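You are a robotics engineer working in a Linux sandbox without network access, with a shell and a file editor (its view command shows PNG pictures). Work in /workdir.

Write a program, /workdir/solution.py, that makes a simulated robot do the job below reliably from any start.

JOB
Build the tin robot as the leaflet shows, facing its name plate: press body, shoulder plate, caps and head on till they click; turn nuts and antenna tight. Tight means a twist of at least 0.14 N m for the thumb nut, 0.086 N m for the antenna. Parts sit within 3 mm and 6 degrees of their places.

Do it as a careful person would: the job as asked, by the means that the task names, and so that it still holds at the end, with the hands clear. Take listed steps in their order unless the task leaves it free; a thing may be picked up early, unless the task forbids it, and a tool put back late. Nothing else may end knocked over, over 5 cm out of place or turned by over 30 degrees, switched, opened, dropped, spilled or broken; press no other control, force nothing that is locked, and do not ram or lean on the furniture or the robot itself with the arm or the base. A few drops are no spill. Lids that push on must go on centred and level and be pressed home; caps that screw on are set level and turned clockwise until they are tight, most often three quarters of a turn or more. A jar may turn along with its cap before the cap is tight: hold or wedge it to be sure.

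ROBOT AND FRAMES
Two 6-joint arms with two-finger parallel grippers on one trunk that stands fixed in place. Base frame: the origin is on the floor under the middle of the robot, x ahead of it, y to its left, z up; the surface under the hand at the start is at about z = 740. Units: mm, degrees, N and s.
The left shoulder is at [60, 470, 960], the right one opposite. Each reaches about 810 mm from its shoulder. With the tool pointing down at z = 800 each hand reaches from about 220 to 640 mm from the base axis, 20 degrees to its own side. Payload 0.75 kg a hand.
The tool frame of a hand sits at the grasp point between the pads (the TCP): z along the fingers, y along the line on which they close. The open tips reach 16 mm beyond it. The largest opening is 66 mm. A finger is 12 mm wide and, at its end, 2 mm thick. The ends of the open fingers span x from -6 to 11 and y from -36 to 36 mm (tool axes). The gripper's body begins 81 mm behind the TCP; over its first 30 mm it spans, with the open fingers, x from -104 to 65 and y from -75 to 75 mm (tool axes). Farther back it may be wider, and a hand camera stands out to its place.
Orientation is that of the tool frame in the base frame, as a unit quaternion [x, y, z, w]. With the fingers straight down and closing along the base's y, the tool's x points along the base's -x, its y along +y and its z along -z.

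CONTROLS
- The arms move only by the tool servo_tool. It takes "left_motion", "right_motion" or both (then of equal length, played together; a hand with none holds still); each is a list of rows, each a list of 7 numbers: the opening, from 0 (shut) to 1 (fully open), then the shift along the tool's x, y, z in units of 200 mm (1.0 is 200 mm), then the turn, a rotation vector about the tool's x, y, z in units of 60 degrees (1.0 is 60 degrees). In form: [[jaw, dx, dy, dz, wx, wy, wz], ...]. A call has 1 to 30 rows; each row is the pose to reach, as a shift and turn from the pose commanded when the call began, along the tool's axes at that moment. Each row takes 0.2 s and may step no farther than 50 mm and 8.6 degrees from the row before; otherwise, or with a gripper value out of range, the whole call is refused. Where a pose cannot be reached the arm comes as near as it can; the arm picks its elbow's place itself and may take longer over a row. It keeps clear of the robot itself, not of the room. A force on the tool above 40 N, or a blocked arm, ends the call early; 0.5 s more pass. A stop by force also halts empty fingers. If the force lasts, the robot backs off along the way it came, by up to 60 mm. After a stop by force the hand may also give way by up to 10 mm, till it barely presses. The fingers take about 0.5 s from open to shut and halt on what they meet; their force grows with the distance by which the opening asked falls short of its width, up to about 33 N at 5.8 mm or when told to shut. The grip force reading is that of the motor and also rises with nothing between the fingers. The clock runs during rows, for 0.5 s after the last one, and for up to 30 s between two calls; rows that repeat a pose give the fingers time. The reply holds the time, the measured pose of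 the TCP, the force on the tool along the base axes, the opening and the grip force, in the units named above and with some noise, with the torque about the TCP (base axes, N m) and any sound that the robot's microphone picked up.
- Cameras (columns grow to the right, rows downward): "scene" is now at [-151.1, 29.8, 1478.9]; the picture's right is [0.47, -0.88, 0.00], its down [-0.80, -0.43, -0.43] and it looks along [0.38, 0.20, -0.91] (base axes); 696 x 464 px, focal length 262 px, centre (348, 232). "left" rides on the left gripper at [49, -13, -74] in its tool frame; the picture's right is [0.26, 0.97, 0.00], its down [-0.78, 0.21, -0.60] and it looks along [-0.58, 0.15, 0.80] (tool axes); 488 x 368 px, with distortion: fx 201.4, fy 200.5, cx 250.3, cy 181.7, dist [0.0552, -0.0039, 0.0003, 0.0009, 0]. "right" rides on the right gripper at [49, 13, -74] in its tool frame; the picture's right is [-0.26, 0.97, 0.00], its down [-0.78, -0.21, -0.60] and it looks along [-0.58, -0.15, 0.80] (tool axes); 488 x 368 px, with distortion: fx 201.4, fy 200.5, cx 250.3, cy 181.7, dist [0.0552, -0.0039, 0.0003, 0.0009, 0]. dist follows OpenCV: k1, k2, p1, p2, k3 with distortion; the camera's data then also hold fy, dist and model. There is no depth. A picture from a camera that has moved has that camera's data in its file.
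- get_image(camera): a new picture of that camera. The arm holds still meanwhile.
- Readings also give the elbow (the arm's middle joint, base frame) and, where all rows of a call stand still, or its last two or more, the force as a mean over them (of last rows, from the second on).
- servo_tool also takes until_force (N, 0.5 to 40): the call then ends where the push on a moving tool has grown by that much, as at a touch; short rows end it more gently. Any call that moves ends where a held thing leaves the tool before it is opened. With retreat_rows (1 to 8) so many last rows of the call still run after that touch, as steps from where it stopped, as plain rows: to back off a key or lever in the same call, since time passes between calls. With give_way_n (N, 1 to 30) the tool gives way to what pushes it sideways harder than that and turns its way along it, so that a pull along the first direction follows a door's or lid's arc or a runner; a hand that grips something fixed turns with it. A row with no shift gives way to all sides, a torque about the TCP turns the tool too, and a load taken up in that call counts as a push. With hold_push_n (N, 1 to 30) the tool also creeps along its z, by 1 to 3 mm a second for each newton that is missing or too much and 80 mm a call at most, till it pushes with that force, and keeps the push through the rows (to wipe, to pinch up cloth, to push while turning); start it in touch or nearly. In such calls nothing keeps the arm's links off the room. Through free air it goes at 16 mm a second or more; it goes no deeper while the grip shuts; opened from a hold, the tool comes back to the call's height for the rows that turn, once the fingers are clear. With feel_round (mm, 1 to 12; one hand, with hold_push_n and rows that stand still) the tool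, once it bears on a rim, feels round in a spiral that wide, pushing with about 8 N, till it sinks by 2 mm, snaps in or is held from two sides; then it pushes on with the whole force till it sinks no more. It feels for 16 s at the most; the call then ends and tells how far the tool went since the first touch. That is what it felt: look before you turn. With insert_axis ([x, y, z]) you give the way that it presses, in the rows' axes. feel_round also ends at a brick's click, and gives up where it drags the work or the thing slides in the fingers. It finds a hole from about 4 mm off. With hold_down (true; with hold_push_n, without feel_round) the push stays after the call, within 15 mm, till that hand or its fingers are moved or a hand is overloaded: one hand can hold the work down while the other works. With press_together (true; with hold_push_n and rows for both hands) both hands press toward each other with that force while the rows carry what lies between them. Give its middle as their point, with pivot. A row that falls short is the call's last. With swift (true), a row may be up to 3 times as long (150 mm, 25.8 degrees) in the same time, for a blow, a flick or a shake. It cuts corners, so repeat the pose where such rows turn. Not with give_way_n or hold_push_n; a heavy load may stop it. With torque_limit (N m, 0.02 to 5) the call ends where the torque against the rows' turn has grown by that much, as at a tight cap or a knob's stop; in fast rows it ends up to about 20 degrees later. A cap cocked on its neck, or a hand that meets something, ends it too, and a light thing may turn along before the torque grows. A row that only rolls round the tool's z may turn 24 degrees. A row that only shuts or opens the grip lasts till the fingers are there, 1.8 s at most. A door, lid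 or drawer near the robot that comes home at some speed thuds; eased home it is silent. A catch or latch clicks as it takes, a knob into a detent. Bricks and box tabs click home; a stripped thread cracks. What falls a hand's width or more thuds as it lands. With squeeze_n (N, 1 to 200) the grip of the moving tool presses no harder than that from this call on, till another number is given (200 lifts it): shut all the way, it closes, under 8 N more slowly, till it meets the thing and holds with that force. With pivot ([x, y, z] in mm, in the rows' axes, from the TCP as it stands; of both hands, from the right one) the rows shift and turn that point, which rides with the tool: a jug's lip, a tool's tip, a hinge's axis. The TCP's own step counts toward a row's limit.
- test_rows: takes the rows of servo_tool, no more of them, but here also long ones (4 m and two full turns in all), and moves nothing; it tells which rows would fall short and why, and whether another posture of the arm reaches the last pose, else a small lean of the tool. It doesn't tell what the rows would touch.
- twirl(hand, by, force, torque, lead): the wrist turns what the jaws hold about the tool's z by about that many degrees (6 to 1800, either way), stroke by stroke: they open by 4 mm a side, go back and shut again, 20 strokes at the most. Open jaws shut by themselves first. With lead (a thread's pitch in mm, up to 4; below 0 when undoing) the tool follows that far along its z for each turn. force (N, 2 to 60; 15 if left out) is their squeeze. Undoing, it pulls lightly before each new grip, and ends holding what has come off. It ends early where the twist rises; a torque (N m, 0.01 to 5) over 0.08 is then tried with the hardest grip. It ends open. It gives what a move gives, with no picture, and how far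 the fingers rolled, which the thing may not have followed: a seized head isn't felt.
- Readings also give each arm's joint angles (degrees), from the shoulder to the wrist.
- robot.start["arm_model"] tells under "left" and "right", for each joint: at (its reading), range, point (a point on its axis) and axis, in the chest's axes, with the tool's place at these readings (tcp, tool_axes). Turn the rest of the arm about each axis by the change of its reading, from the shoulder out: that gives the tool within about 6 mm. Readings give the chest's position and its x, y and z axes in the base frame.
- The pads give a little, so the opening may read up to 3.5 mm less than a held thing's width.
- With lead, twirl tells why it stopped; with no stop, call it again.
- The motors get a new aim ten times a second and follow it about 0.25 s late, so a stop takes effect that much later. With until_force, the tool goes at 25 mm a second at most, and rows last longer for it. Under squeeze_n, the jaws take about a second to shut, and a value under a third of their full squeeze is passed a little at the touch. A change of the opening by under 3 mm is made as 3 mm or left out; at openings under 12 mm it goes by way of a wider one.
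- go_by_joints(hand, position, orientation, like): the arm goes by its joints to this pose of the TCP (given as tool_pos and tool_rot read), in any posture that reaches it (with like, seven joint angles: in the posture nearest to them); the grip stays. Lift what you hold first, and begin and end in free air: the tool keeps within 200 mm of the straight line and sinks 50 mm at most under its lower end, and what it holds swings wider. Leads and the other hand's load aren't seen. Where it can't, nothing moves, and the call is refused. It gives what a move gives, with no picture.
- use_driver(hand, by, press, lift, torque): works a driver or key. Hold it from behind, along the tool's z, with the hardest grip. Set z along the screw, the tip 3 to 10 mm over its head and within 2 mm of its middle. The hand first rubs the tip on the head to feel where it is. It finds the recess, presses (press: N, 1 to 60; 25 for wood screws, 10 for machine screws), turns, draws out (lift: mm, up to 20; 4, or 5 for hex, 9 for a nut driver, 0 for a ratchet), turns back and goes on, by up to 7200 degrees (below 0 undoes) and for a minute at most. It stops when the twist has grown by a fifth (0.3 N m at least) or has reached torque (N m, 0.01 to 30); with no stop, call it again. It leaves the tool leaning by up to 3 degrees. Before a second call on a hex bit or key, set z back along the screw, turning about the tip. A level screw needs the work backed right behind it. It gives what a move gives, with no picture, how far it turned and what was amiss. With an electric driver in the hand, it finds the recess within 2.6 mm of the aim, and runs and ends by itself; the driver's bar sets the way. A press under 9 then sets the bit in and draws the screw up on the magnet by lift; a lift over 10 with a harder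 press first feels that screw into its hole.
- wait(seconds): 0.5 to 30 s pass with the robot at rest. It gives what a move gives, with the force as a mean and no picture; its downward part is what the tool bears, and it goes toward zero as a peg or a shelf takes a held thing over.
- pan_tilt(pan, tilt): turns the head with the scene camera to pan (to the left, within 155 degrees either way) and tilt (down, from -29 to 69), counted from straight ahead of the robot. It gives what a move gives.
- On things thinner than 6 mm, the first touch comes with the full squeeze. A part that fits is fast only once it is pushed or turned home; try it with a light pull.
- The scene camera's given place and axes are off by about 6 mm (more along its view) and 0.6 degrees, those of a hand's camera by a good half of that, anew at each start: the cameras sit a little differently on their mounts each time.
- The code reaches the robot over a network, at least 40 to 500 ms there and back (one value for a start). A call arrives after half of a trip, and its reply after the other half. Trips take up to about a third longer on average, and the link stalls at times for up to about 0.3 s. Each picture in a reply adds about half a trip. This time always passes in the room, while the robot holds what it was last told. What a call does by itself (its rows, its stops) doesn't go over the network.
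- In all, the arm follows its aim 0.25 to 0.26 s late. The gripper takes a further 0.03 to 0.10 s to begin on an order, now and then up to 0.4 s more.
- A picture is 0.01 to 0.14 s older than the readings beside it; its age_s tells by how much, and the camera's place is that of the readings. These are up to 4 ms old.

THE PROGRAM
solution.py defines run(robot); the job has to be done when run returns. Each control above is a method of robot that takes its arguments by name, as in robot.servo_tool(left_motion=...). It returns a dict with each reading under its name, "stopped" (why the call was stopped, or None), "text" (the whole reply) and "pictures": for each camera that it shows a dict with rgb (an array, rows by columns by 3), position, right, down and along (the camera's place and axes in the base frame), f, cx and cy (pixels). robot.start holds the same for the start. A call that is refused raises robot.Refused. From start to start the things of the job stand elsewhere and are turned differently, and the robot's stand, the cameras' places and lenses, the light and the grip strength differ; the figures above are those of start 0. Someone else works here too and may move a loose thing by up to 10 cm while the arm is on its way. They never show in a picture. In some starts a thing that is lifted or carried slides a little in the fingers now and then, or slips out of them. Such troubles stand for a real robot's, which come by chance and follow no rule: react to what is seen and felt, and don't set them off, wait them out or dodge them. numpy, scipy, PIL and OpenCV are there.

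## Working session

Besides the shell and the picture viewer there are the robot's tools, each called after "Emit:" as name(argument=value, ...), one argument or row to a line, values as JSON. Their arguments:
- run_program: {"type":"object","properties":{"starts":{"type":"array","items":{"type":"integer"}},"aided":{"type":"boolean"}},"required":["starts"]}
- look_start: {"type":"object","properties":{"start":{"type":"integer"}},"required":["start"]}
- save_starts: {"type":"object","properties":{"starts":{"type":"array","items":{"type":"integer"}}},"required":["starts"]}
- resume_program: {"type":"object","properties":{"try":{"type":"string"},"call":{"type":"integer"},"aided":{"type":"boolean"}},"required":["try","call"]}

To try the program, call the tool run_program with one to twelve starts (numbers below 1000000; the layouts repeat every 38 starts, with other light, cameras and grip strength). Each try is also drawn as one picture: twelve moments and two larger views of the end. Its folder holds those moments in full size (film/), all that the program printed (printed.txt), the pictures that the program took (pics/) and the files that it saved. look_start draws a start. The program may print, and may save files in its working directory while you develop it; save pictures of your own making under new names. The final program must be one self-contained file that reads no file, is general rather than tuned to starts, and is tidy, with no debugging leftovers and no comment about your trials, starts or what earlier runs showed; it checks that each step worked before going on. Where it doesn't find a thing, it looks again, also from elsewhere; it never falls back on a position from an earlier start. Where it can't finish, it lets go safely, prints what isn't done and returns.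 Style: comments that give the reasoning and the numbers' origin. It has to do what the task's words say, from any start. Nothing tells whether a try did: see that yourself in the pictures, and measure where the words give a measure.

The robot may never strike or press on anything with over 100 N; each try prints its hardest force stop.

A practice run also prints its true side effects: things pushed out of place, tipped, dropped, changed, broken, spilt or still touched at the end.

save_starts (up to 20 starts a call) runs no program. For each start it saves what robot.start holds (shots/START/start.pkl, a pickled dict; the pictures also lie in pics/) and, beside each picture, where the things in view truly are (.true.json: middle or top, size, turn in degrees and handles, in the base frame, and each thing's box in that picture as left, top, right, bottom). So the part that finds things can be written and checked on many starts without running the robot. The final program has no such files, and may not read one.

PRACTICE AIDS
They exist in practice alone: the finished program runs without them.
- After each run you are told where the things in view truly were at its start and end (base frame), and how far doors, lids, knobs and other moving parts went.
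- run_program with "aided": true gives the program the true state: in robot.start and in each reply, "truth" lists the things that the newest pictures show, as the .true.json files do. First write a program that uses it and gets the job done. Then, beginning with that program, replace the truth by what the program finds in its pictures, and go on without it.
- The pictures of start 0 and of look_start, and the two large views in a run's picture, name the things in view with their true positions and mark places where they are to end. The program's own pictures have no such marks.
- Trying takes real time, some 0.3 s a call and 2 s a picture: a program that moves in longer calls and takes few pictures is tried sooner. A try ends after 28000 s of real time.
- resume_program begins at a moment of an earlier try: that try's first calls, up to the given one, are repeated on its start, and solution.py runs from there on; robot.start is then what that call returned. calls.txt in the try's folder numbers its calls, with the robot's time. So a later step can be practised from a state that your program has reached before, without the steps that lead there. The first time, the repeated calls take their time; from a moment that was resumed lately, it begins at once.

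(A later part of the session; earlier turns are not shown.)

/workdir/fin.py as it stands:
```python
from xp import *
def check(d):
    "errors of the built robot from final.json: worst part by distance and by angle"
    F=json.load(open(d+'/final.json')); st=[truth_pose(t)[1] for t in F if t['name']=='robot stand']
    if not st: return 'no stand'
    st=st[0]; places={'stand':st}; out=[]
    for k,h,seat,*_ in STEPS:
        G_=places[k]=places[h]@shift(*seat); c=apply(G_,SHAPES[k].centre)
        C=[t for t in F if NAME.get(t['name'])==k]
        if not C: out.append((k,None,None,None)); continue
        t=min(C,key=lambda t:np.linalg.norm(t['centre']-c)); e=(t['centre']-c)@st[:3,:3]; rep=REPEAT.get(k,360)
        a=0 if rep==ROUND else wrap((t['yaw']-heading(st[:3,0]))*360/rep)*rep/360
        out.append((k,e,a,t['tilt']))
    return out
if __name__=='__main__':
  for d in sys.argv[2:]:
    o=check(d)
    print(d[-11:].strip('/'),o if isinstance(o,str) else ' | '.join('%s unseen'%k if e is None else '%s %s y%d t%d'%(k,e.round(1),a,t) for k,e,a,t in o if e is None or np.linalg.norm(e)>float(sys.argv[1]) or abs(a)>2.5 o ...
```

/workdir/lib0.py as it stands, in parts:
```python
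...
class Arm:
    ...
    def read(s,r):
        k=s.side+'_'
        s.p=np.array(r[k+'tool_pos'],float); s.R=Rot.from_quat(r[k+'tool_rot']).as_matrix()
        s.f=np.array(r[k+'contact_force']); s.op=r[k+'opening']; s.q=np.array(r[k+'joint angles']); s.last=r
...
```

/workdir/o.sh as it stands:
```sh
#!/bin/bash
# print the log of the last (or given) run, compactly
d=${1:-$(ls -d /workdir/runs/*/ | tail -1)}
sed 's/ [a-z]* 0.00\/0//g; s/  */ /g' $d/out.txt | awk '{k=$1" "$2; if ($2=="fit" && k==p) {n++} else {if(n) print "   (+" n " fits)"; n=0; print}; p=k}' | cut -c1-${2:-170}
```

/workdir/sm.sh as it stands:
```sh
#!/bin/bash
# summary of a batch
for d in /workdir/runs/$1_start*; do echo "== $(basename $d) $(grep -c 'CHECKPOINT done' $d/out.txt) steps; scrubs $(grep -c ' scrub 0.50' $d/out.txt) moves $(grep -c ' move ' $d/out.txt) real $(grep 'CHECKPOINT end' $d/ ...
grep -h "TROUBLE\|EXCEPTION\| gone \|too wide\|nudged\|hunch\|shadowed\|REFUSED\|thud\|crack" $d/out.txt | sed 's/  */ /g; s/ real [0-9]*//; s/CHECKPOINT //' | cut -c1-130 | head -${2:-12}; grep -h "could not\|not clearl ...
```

Emit:
run_program(
  starts=[1,2,3,5],
  aided=true,
)

```text
start 1: the program ran to its end; ended at 2045 s after 1117 calls; force stops 0; side effects: none; picture: runs/054_start1/film.png
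truly, at the start (base frame, mm): robot stand middle [489.0, 116.0, 790.0], turned -177.0 degrees; robot foot middle [393.0, 305.0, 748.0], turned -141.0 degrees; robot leg middle [586.0, 477.0, 763.0], turned -105.0 degrees; robot foot middle [474.0, 220.0, 748.0], turned 0.0 degrees; robot leg middle [605.0, 87.0, 763.0], turned 138.0 degrees; hip plate middle [367.0, 602.0, 745.0], turned 95.0 degrees; spring motor middle [568.0, 559.0, 757.0], turned -65.0 degrees; chest panel middle [642.0, 342.0, 761.0], turned -81.0 degrees; winding key middle [654.0, 269.0, 763.0], turned -81.0 degrees; robot arm middle [515.0, -204.0, 748.0], turned 7.0 degrees; robot arm middle [432.0, -275.0, 748.0], turned -129.0 degrees; neck ring middle [302.0, 112.0, 745.0], turned -15.0 degrees; crown disc middle [695.0, -225.0, 745.0], turned -131.0 degrees; thumb nut middle [359.0, 518.0, 747.0], turned 39.0 degrees; thumb nut middle [635.0, 161.0, 747.0], turned 78.0 degrees; robot body middle [392.0, 399.0, 768.0], turned 173.0 degrees
truly, at the end (base frame, mm): robot stand middle [439.0, 172.0, 790.0], turned 144.0 degrees; robot foot middle [460.0, 163.0, 764.0], turned 144.0 degrees; robot foot middle [424.0, 190.0, 764.0], turned 144.0 degrees; robot leg middle [417.0, 181.0, 795.0], turned 90.0 degrees; hip plate middle [435.0, 167.0, 823.0], turned -36.0 degrees; winding key middle [402.0, 187.0, 869.0], turned 143.0 degrees; robot arm middle [494.0, 166.0, 909.0], turned 149.0 degrees; robot arm middle [414.0, 224.0, 909.0], turned 144.0 degrees; neck ring middle [435.0, 167.0, 906.0], turned -43.0 degrees; crown disc middle [435.0, 169.0, 956.0], turned -134.0 degrees; robot body middle [435.0, 167.0, 859.0], turned 144.0 degrees; shoulder plate middle [435.0, 167.0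, 907.0], turned 144.0 degrees; shoulder cap middle [476.0, 138.0, 925.0], turned -130.0 degrees; shoulder cap middle [394.0, 197.0, 925.0], turned -20.0 degrees; robot head middle [435.0, 168.0, 941.0], turned 139.0 degrees; antenna middle [435.0, 169.0, 984.0], turned -21.0 degrees
The robot is built.

start 2: the program ran to its end; ended at 411 s after 225 calls; force stops 0; side effects: none; picture: runs/054_start2/film.png
truly, at the start (base frame, mm): robot stand middle [475.0, 29.0, 790.0], turned -95.0 degrees; robot foot middle [521.0, 264.0, 748.0], turned -156.0 degrees; robot leg middle [671.0, 47.0, 763.0], turned -9.0 degrees; robot foot middle [592.0, 347.0, 748.0], turned -48.0 degrees; robot leg middle [516.0, 180.0, 763.0], turned -92.0 degrees; hip plate middle [430.0, 351.0, 745.0], turned -161.0 degrees; spring motor middle [699.0, 303.0, 757.0], turned 168.0 degrees; chest panel middle [604.0, 251.0, 761.0], turned -82.0 degrees; winding key middle [615.0, 177.0, 763.0], turned -82.0 degrees; robot arm middle [568.0, -372.0, 748.0], turned 58.0 degrees; robot arm middle [396.0, -356.0, 748.0], turned -167.0 degrees; neck ring middle [363.0, 76.0, 745.0], turned -170.0 degrees; crown disc middle [485.0, -180.0, 745.0], turned -145.0 degrees; thumb nut middle [605.0, -55.0, 747.0], turned -95.0 degrees; thumb nut middle [333.0, 11.0, 747.0], turned -154.0 degrees; robot body middle [598.0, 529.0, 768.0], turned 73.0 degrees
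truly, at the end (base frame, mm): robot stand middle [360.0, 214.0, 790.0], turned -83.0 degrees; robot foot middle [352.0, 236.0, 764.0], turned -82.0 degrees; robot leg middle [671.0, 47.0, 763.0], turned -9.0 degrees; robot foot middle [358.0, 191.0, 764.0], turned -83.0 degrees; robot leg middle [363.0, 237.0, 795.0], turned -164.0 degrees; hip plate middle [430.0, 351.0, 745.0], turned -161.0 degrees; spring motor middle [699.0, 303.0, 757.0], turned 168.0 degrees; chest panel middle [604.0, 251.0, 761.0], turned -82.0 degrees; winding key middle [615.0, 177.0, 763.0], turned -82.0 degrees; robot arm middle [568.0, -372.0, 748.0], turned 58.0 degrees; robot arm middle [396.0, -356.0, 748.0], turned -167.0 degrees; neck ring middle [376.0, 420.0, 745.0], turned -114.0 degrees; crown disc middle [485.0, -180.0, 745.0], turned -145.0 degrees; thumb nut middle [605.0, -55.0, 747.0], turned -95.0 degrees; thumb nut middle [333.0, 11.0, 747.0], turned -154.0 degrees; robot body middle [598.0, 529.0, 768.0], turned 73.0 degrees
Trouble: the head has left the fingers.
Trouble: the left arm was stopped: stopped in row 16 (left hand): the held thing left the tool; the commanded pose is now the measured one.
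Trouble: no hand can get at the leg.
Trouble: no hand can get at the leg.
Trouble: no hand can get at the leg.
Trouble: no hand can get at the leg.
Trouble: no hand can get at the leg.
Trouble: no hand can get at the leg.
Trouble: no hand can get at the leg.
Giving up, as it failed 7 times over. Not done: leg, hip, nut, nut, body, motor, key, panel, shoulder, arm, arm, cap, cap, ring, head, crown, antenna.

start 3: the program ran to its end; ended at 1953 s after 955 calls; force stops 0; side effects: none; picture: runs/054_start3/film.png
truly, at the start (base frame, mm): robot stand middle [559.0, 45.0, 790.0], turned -39.0 degrees; robot foot middle [455.0, -97.0, 748.0], turned 44.0 degrees; robot leg middle [441.0, 79.0, 763.0], turned 130.0 degrees; robot foot middle [338.0, 103.0, 748.0], turned 16.0 degrees; robot leg middle [421.0, 24.0, 763.0], turned 74.0 degrees; hip plate middle [340.0, 282.0, 745.0], turned 147.0 degrees; spring motor middle [444.0, 322.0, 757.0], turned 92.0 degrees; chest panel middle [596.0, 330.0, 761.0], turned -71.0 degrees; winding key middle [620.0, 260.0, 763.0], turned -71.0 degrees; robot arm middle [432.0, -406.0, 748.0], turned 162.0 degrees; robot arm middle [354.0, -268.0, 748.0], turned 71.0 degrees; neck ring middle [615.0, -71.0, 745.0], turned 76.0 degrees; crown disc middle [593.0, -230.0, 745.0], turned -167.0 degrees; thumb nut middle [478.0, 447.0, 747.0], turned 61.0 degrees; thumb nut middle [485.0, 395.0, 747.0], turned 124.0 degrees; robot body middle [470.0, 216.0, 768.0], turned -51.0 degrees
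truly, at the end (base frame, mm): robot stand middle [378.0, 245.0, 790.0], turned -32.0 degrees; robot foot middle [393.0, 228.0, 764.0], turned -31.0 degrees; robot leg middle [362.0, 261.0, 795.0], turned 115.0 degrees; robot foot middle [356.0, 252.0, 764.0], turned -32.0 degrees; hip plate middle [380.0, 250.0, 823.0], turned 148.0 degrees; chest panel middle [369.0, 232.0, 869.0], turned -32.0 degrees; robot arm middle [405.0, 195.0, 909.0], turned -34.0 degrees; robot arm middle [320.0, 248.0, 909.0], turned -32.0 degrees; neck ring middle [380.0, 250.0, 906.0], turned 62.0 degrees; crown disc middle [379.0, 250.0, 956.0], turned -142.0 degrees; robot body middle [380.0, 250.0, 859.0], turned -32.0 degrees; shoulder plate middle [380.0, 250.0, 907.0], turned -32.0 degrees; shoulder cap middle [424.0, 223.0, 925.0], turned 40.0 degrees; shoulder cap middle [337.0, 277.0, 925.0], turned -89.0 degrees; robot head middle [380.0, 250.0, 941.0], turned -31.0 degrees; antenna middle [380.0, 249.0, 984.0], turned -98.0 degrees
The robot is built.

start 5: the program ran to its end; ended at 1668 s after 952 calls; force stops 0; side effects: none; picture: runs/054_start5/film.png
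truly, at the start (base frame, mm): robot stand middle [554.0, -3.0, 790.0], turned -87.0 degrees; robot foot middle [449.0, 143.0, 748.0], turned 31.0 degrees; robot leg middle [277.0, 373.0, 763.0], turned -76.0 degrees; robot foot middle [281.0, 33.0, 748.0], turned -23.0 degrees; robot leg middle [399.0, 252.0, 763.0], turned 23.0 degrees; hip plate middle [561.0, 499.0, 745.0], turned 175.0 degrees; spring motor middle [324.0, 527.0, 757.0], turned -101.0 degrees; chest panel middle [534.0, 355.0, 761.0], turned -57.0 degrees; winding key middle [574.0, 293.0, 763.0], turned -57.0 degrees; robot arm middle [478.0, -164.0, 748.0], turned 76.0 degrees; robot arm middle [537.0, -374.0, 748.0], turned 86.0 degrees; neck ring middle [301.0, 146.0, 745.0], turned -54.0 degrees; crown disc middle [459.0, -34.0, 745.0], turned 108.0 degrees; thumb nut middle [326.0, 251.0, 747.0], turned -15.0 degrees; thumb nut middle [454.0, 254.0, 747.0], turned 131.0 degrees; robot body middle [397.0, 374.0, 768.0], turned -154.0 degrees
truly, at the end (base frame, mm): robot stand middle [398.0, 215.0, 790.0], turned -82.0 degrees; robot foot middle [389.0, 235.0, 764.0], turned -81.0 degrees; robot leg middle [400.0, 237.0, 795.0], turned -145.0 degrees; robot foot middle [396.0, 192.0, 764.0], turned -82.0 degrees; robot leg middle [407.0, 194.0, 795.0], turned -38.0 degrees; hip plate middle [404.0, 215.0, 823.0], turned 98.0 degrees; chest panel middle [383.0, 212.0, 869.0], turned -82.0 degrees; winding key middle [412.0, 179.0, 869.0], turned -82.0 degrees; robot arm middle [363.0, 261.0, 909.0], turned -82.0 degrees; robot arm middle [378.0, 160.0, 909.0], turned -82.0 degrees; neck ring middle [404.0, 215.0, 907.0], turned 30.0 degrees; crown disc middle [406.0, 214.0, 955.0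], turned 95.0 degrees; robot body middle [404.0, 215.0, 859.0], turned -82.0 degrees; shoulder plate middle [404.0, 215.0, 907.0], turned -82.0 degrees; shoulder cap middle [411.0, 165.0, 925.0], turned -104.0 degrees; shoulder cap middle [396.0, 265.0, 925.0], turned 161.0 degrees
Trouble: the left arm was stopped: stopped in row 26 (left hand): the held thing left the tool; the commanded pose is now the measured one.
Trouble: the fingers shut to 0.0 mm on the body.
Trouble: the body is not where it was.
Trouble: the fingers shut to 0.0 mm on the body.
Trouble: the body is not where it was.
The robot is built.
```

```bash
cd /workdir; ./sm.sh 054 16
```

```text
== 054_start1 20 steps; scrubs 4 moves 35 real 4596
478 nudged key -0.61 [ 0. 0.46 -2.59 0.04 0.4 1.71] [-5.5 4.5 -0.5]
054_start1 leg [45.1 -0.3  0.2] y0 t0 | nut unseen | nut unseen | motor unseen | key [ 1.8 -0.2 -0.8] y0 t3 | panel unseen | arm [ 4.  -1.2  1. ] y5 t1 | cap [ 2.1 -0.2  1.3] y0 t0 | head [ 0.9 -0.4  2.5] y-4 t2 | crown [ 1.5 -1.2  2.3] y0 t2 | antenna [ 1.5 -1.2  2.3] y0 t2
== 054_start2 3 steps; scrubs 1 moves 5 real 623
65 TROUBLE the head has left the fingers
79 TROUBLE the left arm was stopped: stopped in row 16 (left hand): the held thing left the tool; the commanded pose is now the me
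82 gone stand [474.84 28.62 791.32]
197 TROUBLE no hand can get at the leg
200 TROUBLE no hand can get at the leg
203 TROUBLE no hand can get at the leg
206 TROUBLE no hand can get at the leg
209 TROUBLE no hand can get at the leg
212 TROUBLE no hand can get at the leg
215 TROUBLE no hand can get at the leg
Giving up, as it failed 7 times over. Not done: leg, hip, nut, nut, body, motor, key, panel, shoulde
054_start2 leg [-44.5  -0.2   0.2] y0 t0 | hip [-127.4   80.2  -78. ] y-78 t0 | nut [220.2 -57.5 -88.7] y0 t0 | nut [176.2 -57.5 -88.7] y0 t0 | body [-283.7  268.6  -90.5] y155 t90 | motor [ -47.1  337.5 -111.6] y-109 t0 | key [  30.8  238.8 -106.8] y0 t0 | panel [  -7.   262.3 -109.1] y0 t0 | shoul
== 054_start3 20 steps; scrubs 4 moves 36 real 3951
220 too wide 54.80
482 nudged key -0.35 [ 0. -0.5 -2.74 0.06 0.4 -1.52] [ 8.1 -3.5 -3.6]
940 nudged head 1.14 [-0.11 -0.3 0. 0.78 0.12 -3.99] [-1.7 0.1 7.1]
054_start3 leg [-44.   -0.9   0.2] y0 t0 | nut unseen | nut unseen | motor unseen | key [-1.5 -0.6 -0.8] y0 t3 | arm [ 1.2 -1.9  1. ] y0 t1 | arm [-2.6 -1.8  1. ] y-2 t1 | head [-1.  -0.7  2.5] y0 t1 | crown [-1.8 -1.2  2.3] y0 t1 | antenna unseen
== 054_start5 20 steps; scrubs 4 moves 38 real 3333
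95 TROUBLE the left arm was stopped: stopped in row 26 (left hand): the held thing left the tool; the commanded pose is now the me
98 gone stand [556. -1.85 791.28]
423 TROUBLE the fingers shut to 0.0 mm on the body
429 TROUBLE the body is not where it was
445 TROUBLE the fingers shut to 0.0 mm on the body
451 TROUBLE the body is not where it was
054_start5 nut unseen | nut unseen | motor unseen | key [ 0.6 -0.9 -0.8] y0 t3 | arm [ 1.6 -1.9  1. ] y0 t1 | cap [ 2.2 -1.   1.3] y0 t0 | head unseen | crown [2.1 1.8 1.3] y0 t4 | antenna unseen
```

```bash
cd /workdir; python - <<'E'
import re,collections
for r in ('054_start1','054_start5','051_start0'):
    c=collections.defaultdict(lambda:[0,0.])
    for m in re.finditer(r'^#\d+ (\w+) (.*) real ([\d.]+)',open('runs/%s/log.txt'%r).read(),re.M):
        k=m.group(1)+(' scene' if 'scene' in m.group(2) else '')+(' tq' if 'torque' in m.group(2) else ''); c[k][0]+=1; c[k][1]+=float(m.group(3))
    print(r,{k:(v[0],round(v[1])) for k,v in c.items()},round(sum(v[1] for v in c.values())))
E
grep "CHECKPOINT done\|CHECKPOINT set" runs/054_start1/out.txt | awk '{printf "%s:%s:%s ",$1,$4,$NF}'; echo; ./o.sh runs/054_start1 150 | tail -22 | cut -c1-140; grep -A1 "done head\|done crown\|done antenna" runs/054_start[135]/out.txt | grep truth
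```

```text
054_start1 {'go_by_joints': (16, 17), 'servo_tool': (753, 3389), 'pan_tilt': (1, 2), 'get_image scene': (22, 22), 'get_image': (292, 335), 'servo_tool tq': (33, 701)} 4465
054_start5 {'go_by_joints': (6, 6), 'servo_tool': (610, 2344), 'pan_tilt': (4, 5), 'get_image scene': (30, 27), 'get_image': (281, 216), 'servo_tool tq': (21, 583)} 3181
051_start0 {'go_by_joints': (6, 5), 'servo_tool': (590, 1864), 'pan_tilt': (1, 2), 'get_image scene': (24, 17), 'get_image': (274, 210), 'servo_tool tq': (22, 382)} 2480
64:up:152 89:foot:234 126:foot:358 149:leg:431 183:leg:527 209:hip:609 282:nut:1005 375:nut:1441 417:body:1565 445:motor:1665 481:key:1772 508:panel:1871 557:shoulder:2064 601:arm:2253 637:arm:2367 676:cap:2494 714:cap:2609 739:ring:2722 791:head:2905 831:crown:3083 1102:antenna:4583 
1083 twist 0.07 76.44 75.53
1084 twist 0.09 73.05 72.53
1085 twist 0.06 70.55 69.53
1086 twist 0.05 67.23 66.53
1087 twist 0.11 64.61 63.53
1088 twist 0.04 61.35 60.53
1089 twist 0.10 58.60 57.53
1090 twist 0.04 55.52 54.53
1094 fit l head 0.69/94 shoulder 0.79/92 arm 0.30/64 arm 0.36/4 crown 0.84/30 antenna 0.41/86 jump 7.2
1097 >> servo_tool stopped in row 3 (left hand): the torque grew by the amount asked; the commanded pose is now the measured one
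1097 stroke 1.45 [-0.61 0.29 2.42] 16.60 126.58 -0.09 True
1099 twist 0.30 125.09 123.50
1100 twist 0.33 122.13 120.50
1102 CHECKPOINT done antenna real 4583
1102 truth [[1.7, 4.0, 221.2, 0.4, -2.9, -165.0]]
1105 fit l head 0.74/102 shoulder 0.83/79 stand 0.85/31 key 0.07/0 arm 0.36/15 arm 0.75/55 cap 0.85/14 cap 0.85/32 crown 0.80/39 jump 4.2
1105 placed head 0.74 0.90 [ 0.51 0.02 0. 0.89 0.14 -3.43]
1106 fit l arm 0.77/56 shoulder 0.85/77 stand 0.87/10 key 0.06/0 cap 0.86/32 head 0.75/102 jump 1.4
1106 placed arm 0.77 0.96 [-0.88 -0.19 0. 1.44 -0.25 -0.35]
1107 fit l arm 0.79/17 shoulder 0.85/78 stand 0.17/1 cap 0.85/14 head 0.75/103 jump 2.8
1107 placed arm 0.79 0.20 [-0.93 -0.51 0. 1.21 0.41 5.04]
1110 CHECKPOINT end real 4596
runs/054_start1/out.txt-791    truth [[1.1, 5.6, 171.6, 0.0, 0.0, 0.0]]
runs/054_start1/out.txt-831    truth [[-0.4, 5.8, 209.0, 0.8, 0.8, 90.0]]
runs/054_start1/out.txt-1102    truth [[1.7, 4.0, 221.2, 0.4, -2.9, -165.0]]
runs/054_start3/out.txt-791    truth []
runs/054_start3/out.txt-827    truth [[-0.1, 5.8, 209.0, -0.0, -0.0, -111.0]]
runs/054_start3/out.txt-934    truth []
runs/054_start5/out.txt-837    truth []
runs/054_start5/out.txt-859    truth [[0.7, 5.0, 209.0, 0.0, 0.0, 179.0]]
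runs/054_start5/out.txt-937    truth []
```

```bash
cd /workdir; ./o.sh runs/054_start1 130 | sed -n '/^831 CHECK/,/^1102 CHECK/p' | grep -v "in hand\|move\|>>" | awk '$2=="twist"{t=t" "$3; next} {if(t) print "   twists"t; t=""; print}' | cut -c1-125 | tail -62; for s in 3 5; do ./o.sh runs/054_start$s 130 | sed -n '/held antenna/,/done antenna/p' | grep "stroke\|twist" | awk '$2=="twist"{t=t" "$3; next} {if(t) print "   twists"t; t=""; print} END{print t}' | cut -c1-100; done
```

```text
853 fit l antenna 0.69/70 jump 1.1
856 fit l antenna 0.72/72 jump 0.6
857 set down miss [ 0.77 -0.31 0.39 0.42 0.37 -0.09] [-3.1 5. 5. ]
861 fit l antenna 0.68/59 jump 0.5
862 grasp miss [ 0.01 -0.94 -0.66 0.13 -0.27 0.11] [ 0.7 -1.7 1.7] [ 0.11 0.08 -0.06 0.11 0.04 0. ]
865 fit l antenna 0.72/74 jump 0.2
865 CHECKPOINT held antenna real 3172
867 fit l antenna 0.78/75 head 0.71/88 shoulder 0.82/52 arm 0.44/9 arm 0.76/58 crown 0.82/37 jump 1.1
871 fit lr antenna 0.78/92 head 0.75/163 body 0.83/31 shoulder 0.83/155 arm 0.63/52 arm 0.77/78 ring 0.46/13 crown 0.82/49 ju
871 lined up 14.65 [-0.86 3.35 0. 0.02 0.01 -0.2 ] [0.24 0.27 0.37 0.39 0.41 1.11]
874 fit lr antenna 0.78/92 head 0.74/162 body 0.82/31 shoulder 0.83/143 arm 0.63/50 arm 0.76/79 ring 0.50/12 crown 0.82/45 ju
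874 lined up 13.18 [-0.6 -0.17 0. 0.22 -0.13 0.15] [0.22 0.25 0.34 0.38 0.41 1.13]
875 peck depth -0.2 push 11.5 [-2.43 -0.28 0. -0.02 0.53 0.13] [0. 0. 0.]
876 peck depth 5.0 push 7.1 [ 0.34 -0.14 0. 0.08 -0.18 0.21] [0.8 0.14 0. ]
877 slid 2.50 2.59 [ 0.55 -0.21 0. 0.05 0.03 0.2 ] -2.44
879 fit lr antenna 0.75/90 head 0.73/159 body 0.82/31 shoulder 0.83/149 arm 0.64/49 arm 0.76/83 ring 0.51/11 crown 0.80/41 ju
879 in place 3.52 [0.82 0.31 0. 0.08 0.67 0.08]
883 fit l head 0.69/89 shoulder 0.84/55 arm 0.48/71 arm 0.73/7 crown 0.84/36 antenna 0.75/90 jump 1.4
886 stroke 2.96 [-0.04 0.13 1.5 ] 16.60 -134.72 0.08 False
889 fit l head 0.69/87 shoulder 0.84/59 arm 0.46/68 arm 0.79/8 crown 0.79/43 antenna 0.75/89 jump 1.7
892 stroke 1.89 [0.46 0.8 0.24] 17.20 -135.11 0.10 False
895 fit l head 0.69/89 shoulder 0.83/60 arm 0.49/71 arm 0.67/7 crown 0.82/41 antenna 0.71/93 jump 1.2
898 stroke 1.58 [1.13 0.88 0.34] 16.40 -134.85 0.08 False
901 fit l head 0.67/86 shoulder 0.83/59 arm 0.49/68 arm 0.67/8 crown 0.81/41 antenna 0.71/91 jump 1.2
904 stroke 0.83 [ 2.68 1.76 -2.38] 16.40 -135.21 0.10 False
907 fit l head 0.61/92 shoulder 0.81/62 arm 0.49/74 arm 0.57/5 crown 0.83/38 antenna 0.68/98 jump 2.7
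910 stroke 1.02 [-6.52 -5.52 1.03] 1.60 76.68 0.01 True
   twists 0.12 0.13 0.16 0.08 0.11 0.01 0.12 0.14 0.11
924 fit l head 0.58/95 body 0.84/22 shoulder 0.79/92 arm 0.32/61 arm 0.12/1 crown 0.27/30 antenna 0.40/67 jump 5.7
927 stroke -0.10 [-6.39 -4.06 0.94] 0.00 68.42 0.07 True
   twists 0.10 0.11 0.11 0.08 0.06 0.08 0.10 0.09 0.13
941 fit l head 0.52/98 body 0.85/10 shoulder 0.84/91 arm 0.36/63 arm 0.16/2 crown 0.18/32 antenna 0.35/64 jump 4.5
944 stroke -0.19 [-4.86 -3.97 2.03] 1.20 86.38 0.10 True
   twists 0.14 0.14 0.12 0.17 0.03 0.05 0.07 0.07 0.07
958 fit l head 0.52/97 body 0.27/2 shoulder 0.80/91 arm 0.31/64 arm 0.15/1 crown 0.21/35 antenna 0.25/73 jump 4.1
961 stroke -0.20 [-3.47 -4.7 2.13] 0.00 111.48 0.06 True
   twists 0.08 0.08 0.08 0.09 0.08 0.07 0.08 0.11 0.10
975 fit l head 0.49/97 shoulder 0.73/90 arm 0.35/62 arm 0.25/3 crown 0.38/30 antenna 0.31/79 jump 5.2
978 stroke -0.23 [-6.07 -4.58 1.56] 1.00 74.31 0.03 True
   twists 0.22 0.18 0.13 0.01 0.03 0.06 0.05 0.09 0.06
992 fit l head 0.59/98 shoulder 0.73/95 arm 0.26/66 arm 0.28/3 crown 0.48/32 antenna 0.36/84 jump 6.9
995 stroke -0.26 [-0.92 -0.64 1.11] 16.00 142.25 -0.15 True
   twists 0.05 0.07 0.11 0.03 0.13 0.11 0.04 0.11 0.11
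1009 fit l head 0.55/93 shoulder 0.58/91 arm 0.27/63 arm 0.23/2 crown 0.34/29 antenna 0.26/82 jump 5.8
1012 stroke -0.27 [-5.36 -4.27 1.12] 0.00 78.30 0.05 True
   twists 0.10 0.06 0.06 0.09 0.07 0.10 0.09 0.12 0.09
1026 fit l head 0.48/100 shoulder 0.75/91 arm 0.30/62 arm 0.11/1 crown 0.18/33 antenna 0.33/60 jump 4.0
1029 stroke -0.26 [-5.68 -4.95 1.47] 0.00 88.00 -0.04 True
   twists 0.06 0.08 0.09 0.03 0.07 0.07 0.07 0.06 0.05
1043 fit l head 0.43/100 shoulder 0.84/90 arm 0.38/63 arm 0.07/1 crown 0.14/32 antenna 0.32/70 jump 2.6
1046 stroke -0.26 [-6.42 -3.62 1.58] 0.40 88.50 -0.06 True
   twists 0.05 0.06 0.10 0.00 0.05 0.06 0.11 0.05 0.11
1060 fit l head 0.41/97 shoulder 0.83/92 arm 0.39/65 arm 0.08/1 crown 0.13/33 antenna 0.29/69 jump 2.3
1063 stroke -0.26 [-2.53 -4.79 2.7 ] 0.00 121.15 -0.02 True
   twists 0.08 0.03 0.06 0.07 0.09 0.06 0.11 0.09 0.07
1077 fit l head 0.49/97 shoulder 0.74/92 arm 0.33/67 arm 0.39/5 crown 0.33/31 antenna 0.27/74 jump 4.7
1080 stroke -0.28 [-3.71 -5.61 2.3 ] 0.00 81.61 -0.06 True
   twists 0.05 0.07 0.09 0.06 0.05 0.11 0.04 0.10 0.04
1094 fit l head 0.69/94 shoulder 0.79/92 arm 0.30/64 arm 0.36/4 crown 0.84/30 antenna 0.41/86 jump 7.2
1097 stroke 1.45 [-0.61 0.29 2.42] 16.60 126.58 -0.09 True
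   twists 0.30 0.33
1102 CHECKPOINT done antenna real 4583
877 stroke 3.16 [ 0.61 0.93 -0.12] 17.40 -135.03 0.06 False
883 stroke 2.32 [-0.74 1.71 -0.57] 16.30 -134.76 0.05 False
889 stroke 1.88 [0.52 1.28 0.39] 17.00 -135.47 0.08 False
895 stroke 1.04 [5.99 3.27 1.79] 2.20 -135.21 -0.03 True
   twists 0.14 0.08 0.08 0.06 0.09 0.10 0.09 0.17 0.22
912 stroke -0.04 [-2.56 -0.89 1.33] 0.00 12.75 0.09 True
   twists 0.09 0.09 0.10 0.08 0.08 0.07 0.09 0.07 0.09
929 stroke -0.96 [0.52 1.08 0.24] 17.00 84.07 -0.06 True
 0.27 0.25
907 stroke 3.21 [-0.08 0.77 -0.28] 17.20 -134.62 0.10 False
913 stroke 2.18 [-0.27 0.77 -1.36] 16.40 -135.24 0.07 False
919 stroke 1.50 [-0.71 1.3 -1.19] 16.80 -134.81 0.08 False
925 stroke 0.84 [ 2.79 2.04 -0.44] 15.20 -135.07 0.10 False
931 stroke 0.90 [-3.39 -4.63 0.07] 0.40 51.42 0.10 True
 0.20 0.20 0.27
```

```bash
cd /workdir; for d in runs/051_start[013] runs/054_start[135]; do ./o.sh $d 130 | awk '/held nut|held antenna/{printf "\n%s: ",$4} /held body/{p=0} /held nut|held antenna/{p=1} p&&/ stroke /{gsub(/[\[\]]/," "); printf "(%.1f o%.0f %s) ",$3,$7,($10=="True"?"STOP":"")} p&&/ twist /{printf "%s ",$3}' | cut -c1-200; done | grep -v "^$"; ./o.sh runs/054_start5 140 | sed -n '/^41[0-9] move/,/held body/p' | grep -v "blob\|view\|lead" | cut -c1-130 | head -30;  ./o.sh runs/054_start2 140 | grep -B8 "head has left" | cut -c1-130
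```

```text
nut: (6.0 o18 ) (5.3 o19 ) (4.5 o19 ) (3.8 o18 ) (3.0 o19 ) (2.1 o18 ) (1.9 o18 ) (0.9 o18 STOP) 0.23 0.26 0.27 
nut: (6.0 o18 ) (5.4 o19 ) (4.7 o18 ) (3.8 o19 ) (3.0 o19 ) (2.2 o18 ) (1.4 o19 ) (0.4 o18 STOP) 0.40 0.39 
antenna: (3.9 o17 ) (3.0 o16 ) (2.9 o17 ) (1.1 o4 ) (1.2 o1 STOP) 0.09 0.19 0.04 0.12 0.10 0.13 0.13 0.12 0.20 (-0.8 o17 STOP) 0.24 0.27 
nut: (5.6 o18 ) (4.8 o19 ) (4.2 o19 ) (3.2 o18 ) (2.4 o19 ) (1.6 o18 ) (0.8 o19 ) (-0.1 o18 STOP) 0.27 0.28 
nut: (6.0 o18 ) (5.1 o19 ) (4.2 o18 ) (3.5 o19 ) (2.6 o19 ) (1.6 o18 ) (0.7 o19 ) (-0.1 o18 STOP) 0.22 0.28 0.32 
nut: (6.6 o19 ) (5.8 o18 ) (5.3 o19 ) (4.5 o19 ) (3.7 o18 ) (2.7 o19 ) (2.0 o19 ) (1.3 o18 STOP) 0.23 0.36 
nut: (6.5 o18 ) (5.8 o18 ) (5.2 o19 ) (4.4 o18 ) (3.2 o19 ) (2.4 o19 ) (1.4 o18 ) (0.6 o18 STOP) 0.22 0.10 0.13 0.19 0.26 0.26 0.28 
nut: (5.2 o18 ) (4.5 o19 ) (3.8 o18 ) (3.0 o19 ) (2.3 o19 ) (1.3 o18 ) (0.7 o19 ) (-0.0 o18 STOP) 0.19 0.22 0.33 
nut: (5.0 o18 ) (5.3 o19 ) (4.8 o19 ) (4.0 o18 ) (3.4 o19 ) (2.5 o18 ) (1.8 o19 ) (1.0 o19 ) (0.2 o18 STOP) 0.37 0.38 
antenna: (3.0 o17 ) (1.9 o17 ) (1.6 o16 ) (0.8 o16 ) (1.0 o2 STOP) 0.12 0.13 0.16 0.08 0.11 0.01 0.12 0.14 0.11 (-0.1 o0 STOP) 0.10 0.11 0.11 0.08 0.06 0.08 0.10 0.09 0.13 (-0.2 o1 STOP) 0.14 0.14 0.1
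nut: (6.3 o18 ) (5.2 o19 ) (4.3 o18 ) (3.8 o18 ) (2.8 o18 ) (1.8 o18 ) (1.2 o19 ) (0.2 o18 STOP) 0.18 0.26 0.27 
nut: (6.1 o18 ) (5.4 o19 ) (4.4 o18 ) (3.7 o18 ) (2.5 o19 ) (1.9 o18 ) (1.0 o19 ) (0.5 o18 STOP) 0.31 0.29 
antenna: (3.2 o17 ) (2.3 o16 ) (1.9 o17 ) (1.0 o2 STOP) 0.14 0.08 0.08 0.06 0.09 0.10 0.09 0.17 0.22 (-0.0 o0 STOP) 0.09 0.09 0.10 0.08 0.08 0.07 0.09 0.07 0.09 (-1.0 o17 STOP) 0.27 0.25 
nut: (6.3 o19 ) (6.0 o19 ) (5.2 o18 ) (4.4 o19 ) (3.5 o18 ) (2.7 o18 ) (1.9 o19 ) (1.1 o18 STOP) 0.37 0.37 
nut: (6.5 o18 ) (5.8 o19 ) (5.0 o18 ) (4.2 o19 ) (3.4 o19 ) (2.6 o18 ) (1.7 o18 ) (0.9 o18 STOP) 0.23 0.31 
antenna: (3.2 o17 ) (2.2 o16 ) (1.5 o17 ) (0.8 o15 ) (0.9 o0 STOP) 0.20 0.20 0.27 
416 move body left [-38. -13. 66.] 0 -90 [399.95 376.1 767.91] [363.87 356.92 768.01]
419 fit l body 0.85/70 jump 0.2
420 grasp miss [-0.92 0.35 -0.84 -0.06 -0.18 -0. ] [0.5 0.8 2.7] [ 0.07 0.05 0.03 0.02 -0.01 0.25]
423 CHECKPOINT TROUBLE the fingers shut to 0.0 mm on the body real 1554
427 move body left [-38. -13. 66.] 0 -90 [399.67 375.96 767.91] [363.87 356.92 768.01]
429 fit l body 0.01/71 jump 0.1
   (+1 fits)
429 fit l body 0.62/133 jump 0.0
429 CHECKPOINT TROUBLE the body is not where it was real 1561
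437 fit l stand 0.81/105 rack 0.80/85 hip 0.76/97 key 0.64/36 panel 0.78/36 foot 0.83/120 foot 0.81/69 leg 0.67/15 jump 2.1
437 fit l body 0.84/103 jump 0.2
439 fit l rack 0.74/42 hip 0.79/201 panel 0.80/24 motor 0.81/27 leg 0.63/7 nut 0.60/87 jump 1.3
439 fit l body 0.81/159 jump 1.2
439 found body [394.51 353.62 767.97] [0. 1. 0.] -156.95
439 move body left [-38. -13. 66.] 0 -90 [394.51 353.62 767.97] [363.87 356.92 768. ]
441 fit l body 0.85/69 jump 0.3
442 grasp miss [ 0.03 0.51 -0.31 -0.03 -0.1 0.22] [0.7 0.5 0.7] [ 0.09 0.02 0.06 -0.03 -0.01 0.24]
445 CHECKPOINT TROUBLE the fingers shut to 0.0 mm on the body real 1593
449 move body left [-38. -13. 66.] 0 -90 [394.34 353.39 767.98] [363.87 356.92 768.01]
451 fit l body 0.01/67 jump 0.2
   (+1 fits)
451 CHECKPOINT TROUBLE the body is not where it was real 1602
459 fit l stand 0.69/119 rack 0.80/75 hip 0.77/48 key 0.65/34 panel 0.78/36 foot 0.81/95 foot 0.78/62 leg 0.60/10 jump 0.7
459 fit l body 0.84/104 jump 0.2
461 fit l stand 0.84/49 rack 0.66/23 hip 0.82/229 panel 0.76/32 foot 0.81/96 motor 0.79/24 leg 0.69/38 nut 0.47/39 jump 1.1
461 fit l body 0.82/164 jump 0.9
461 found body [387.58 335.71 767.99] [0. 1. 0.] -157.38
461 move body left [ 38. -13. 66.] 0 -50 [387.58 335.71 767.99] [399.09 370.28 744.86]
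463 fit l body 0.77/186 jump 1.3
464 grasp miss [-0.45 -1.34 -0.8 0.31 0.12 0.02] [-3.9 2.6 8. ] [-0.01 0.02 0.07 0.05 0.03 0.12]
54 in hand [ 1.47 -2.46 0.8 0.62 0.25 -0.06] 28.80
56 fit l ring 0.60/98 jump 0.5
   (+15 fits)
56 in hand [ 1.51 -2.54 0.49 0.82 0.66 -0.03] 28.80
57 set down miss [ 3.8 -0.55 0.95 0.04 0.5 0.14] [-2. 1.5 8. ]
59 move head right [ 0. 0. 20.3] 180 50 [482.49 -94.62 760.82] [368.06 -93.64 743.61]
62 fit r head 0.84/157 jump 1.0
63 grasp miss [-0.92 0.06 -0.7 0.08 -0.01 0.18] [-4.4 -3.6 2.1] [ 0.01 -0.03 -0.02 0.12 0.05 -0.12]
65 CHECKPOINT TROUBLE the head has left the fingers real 154
```

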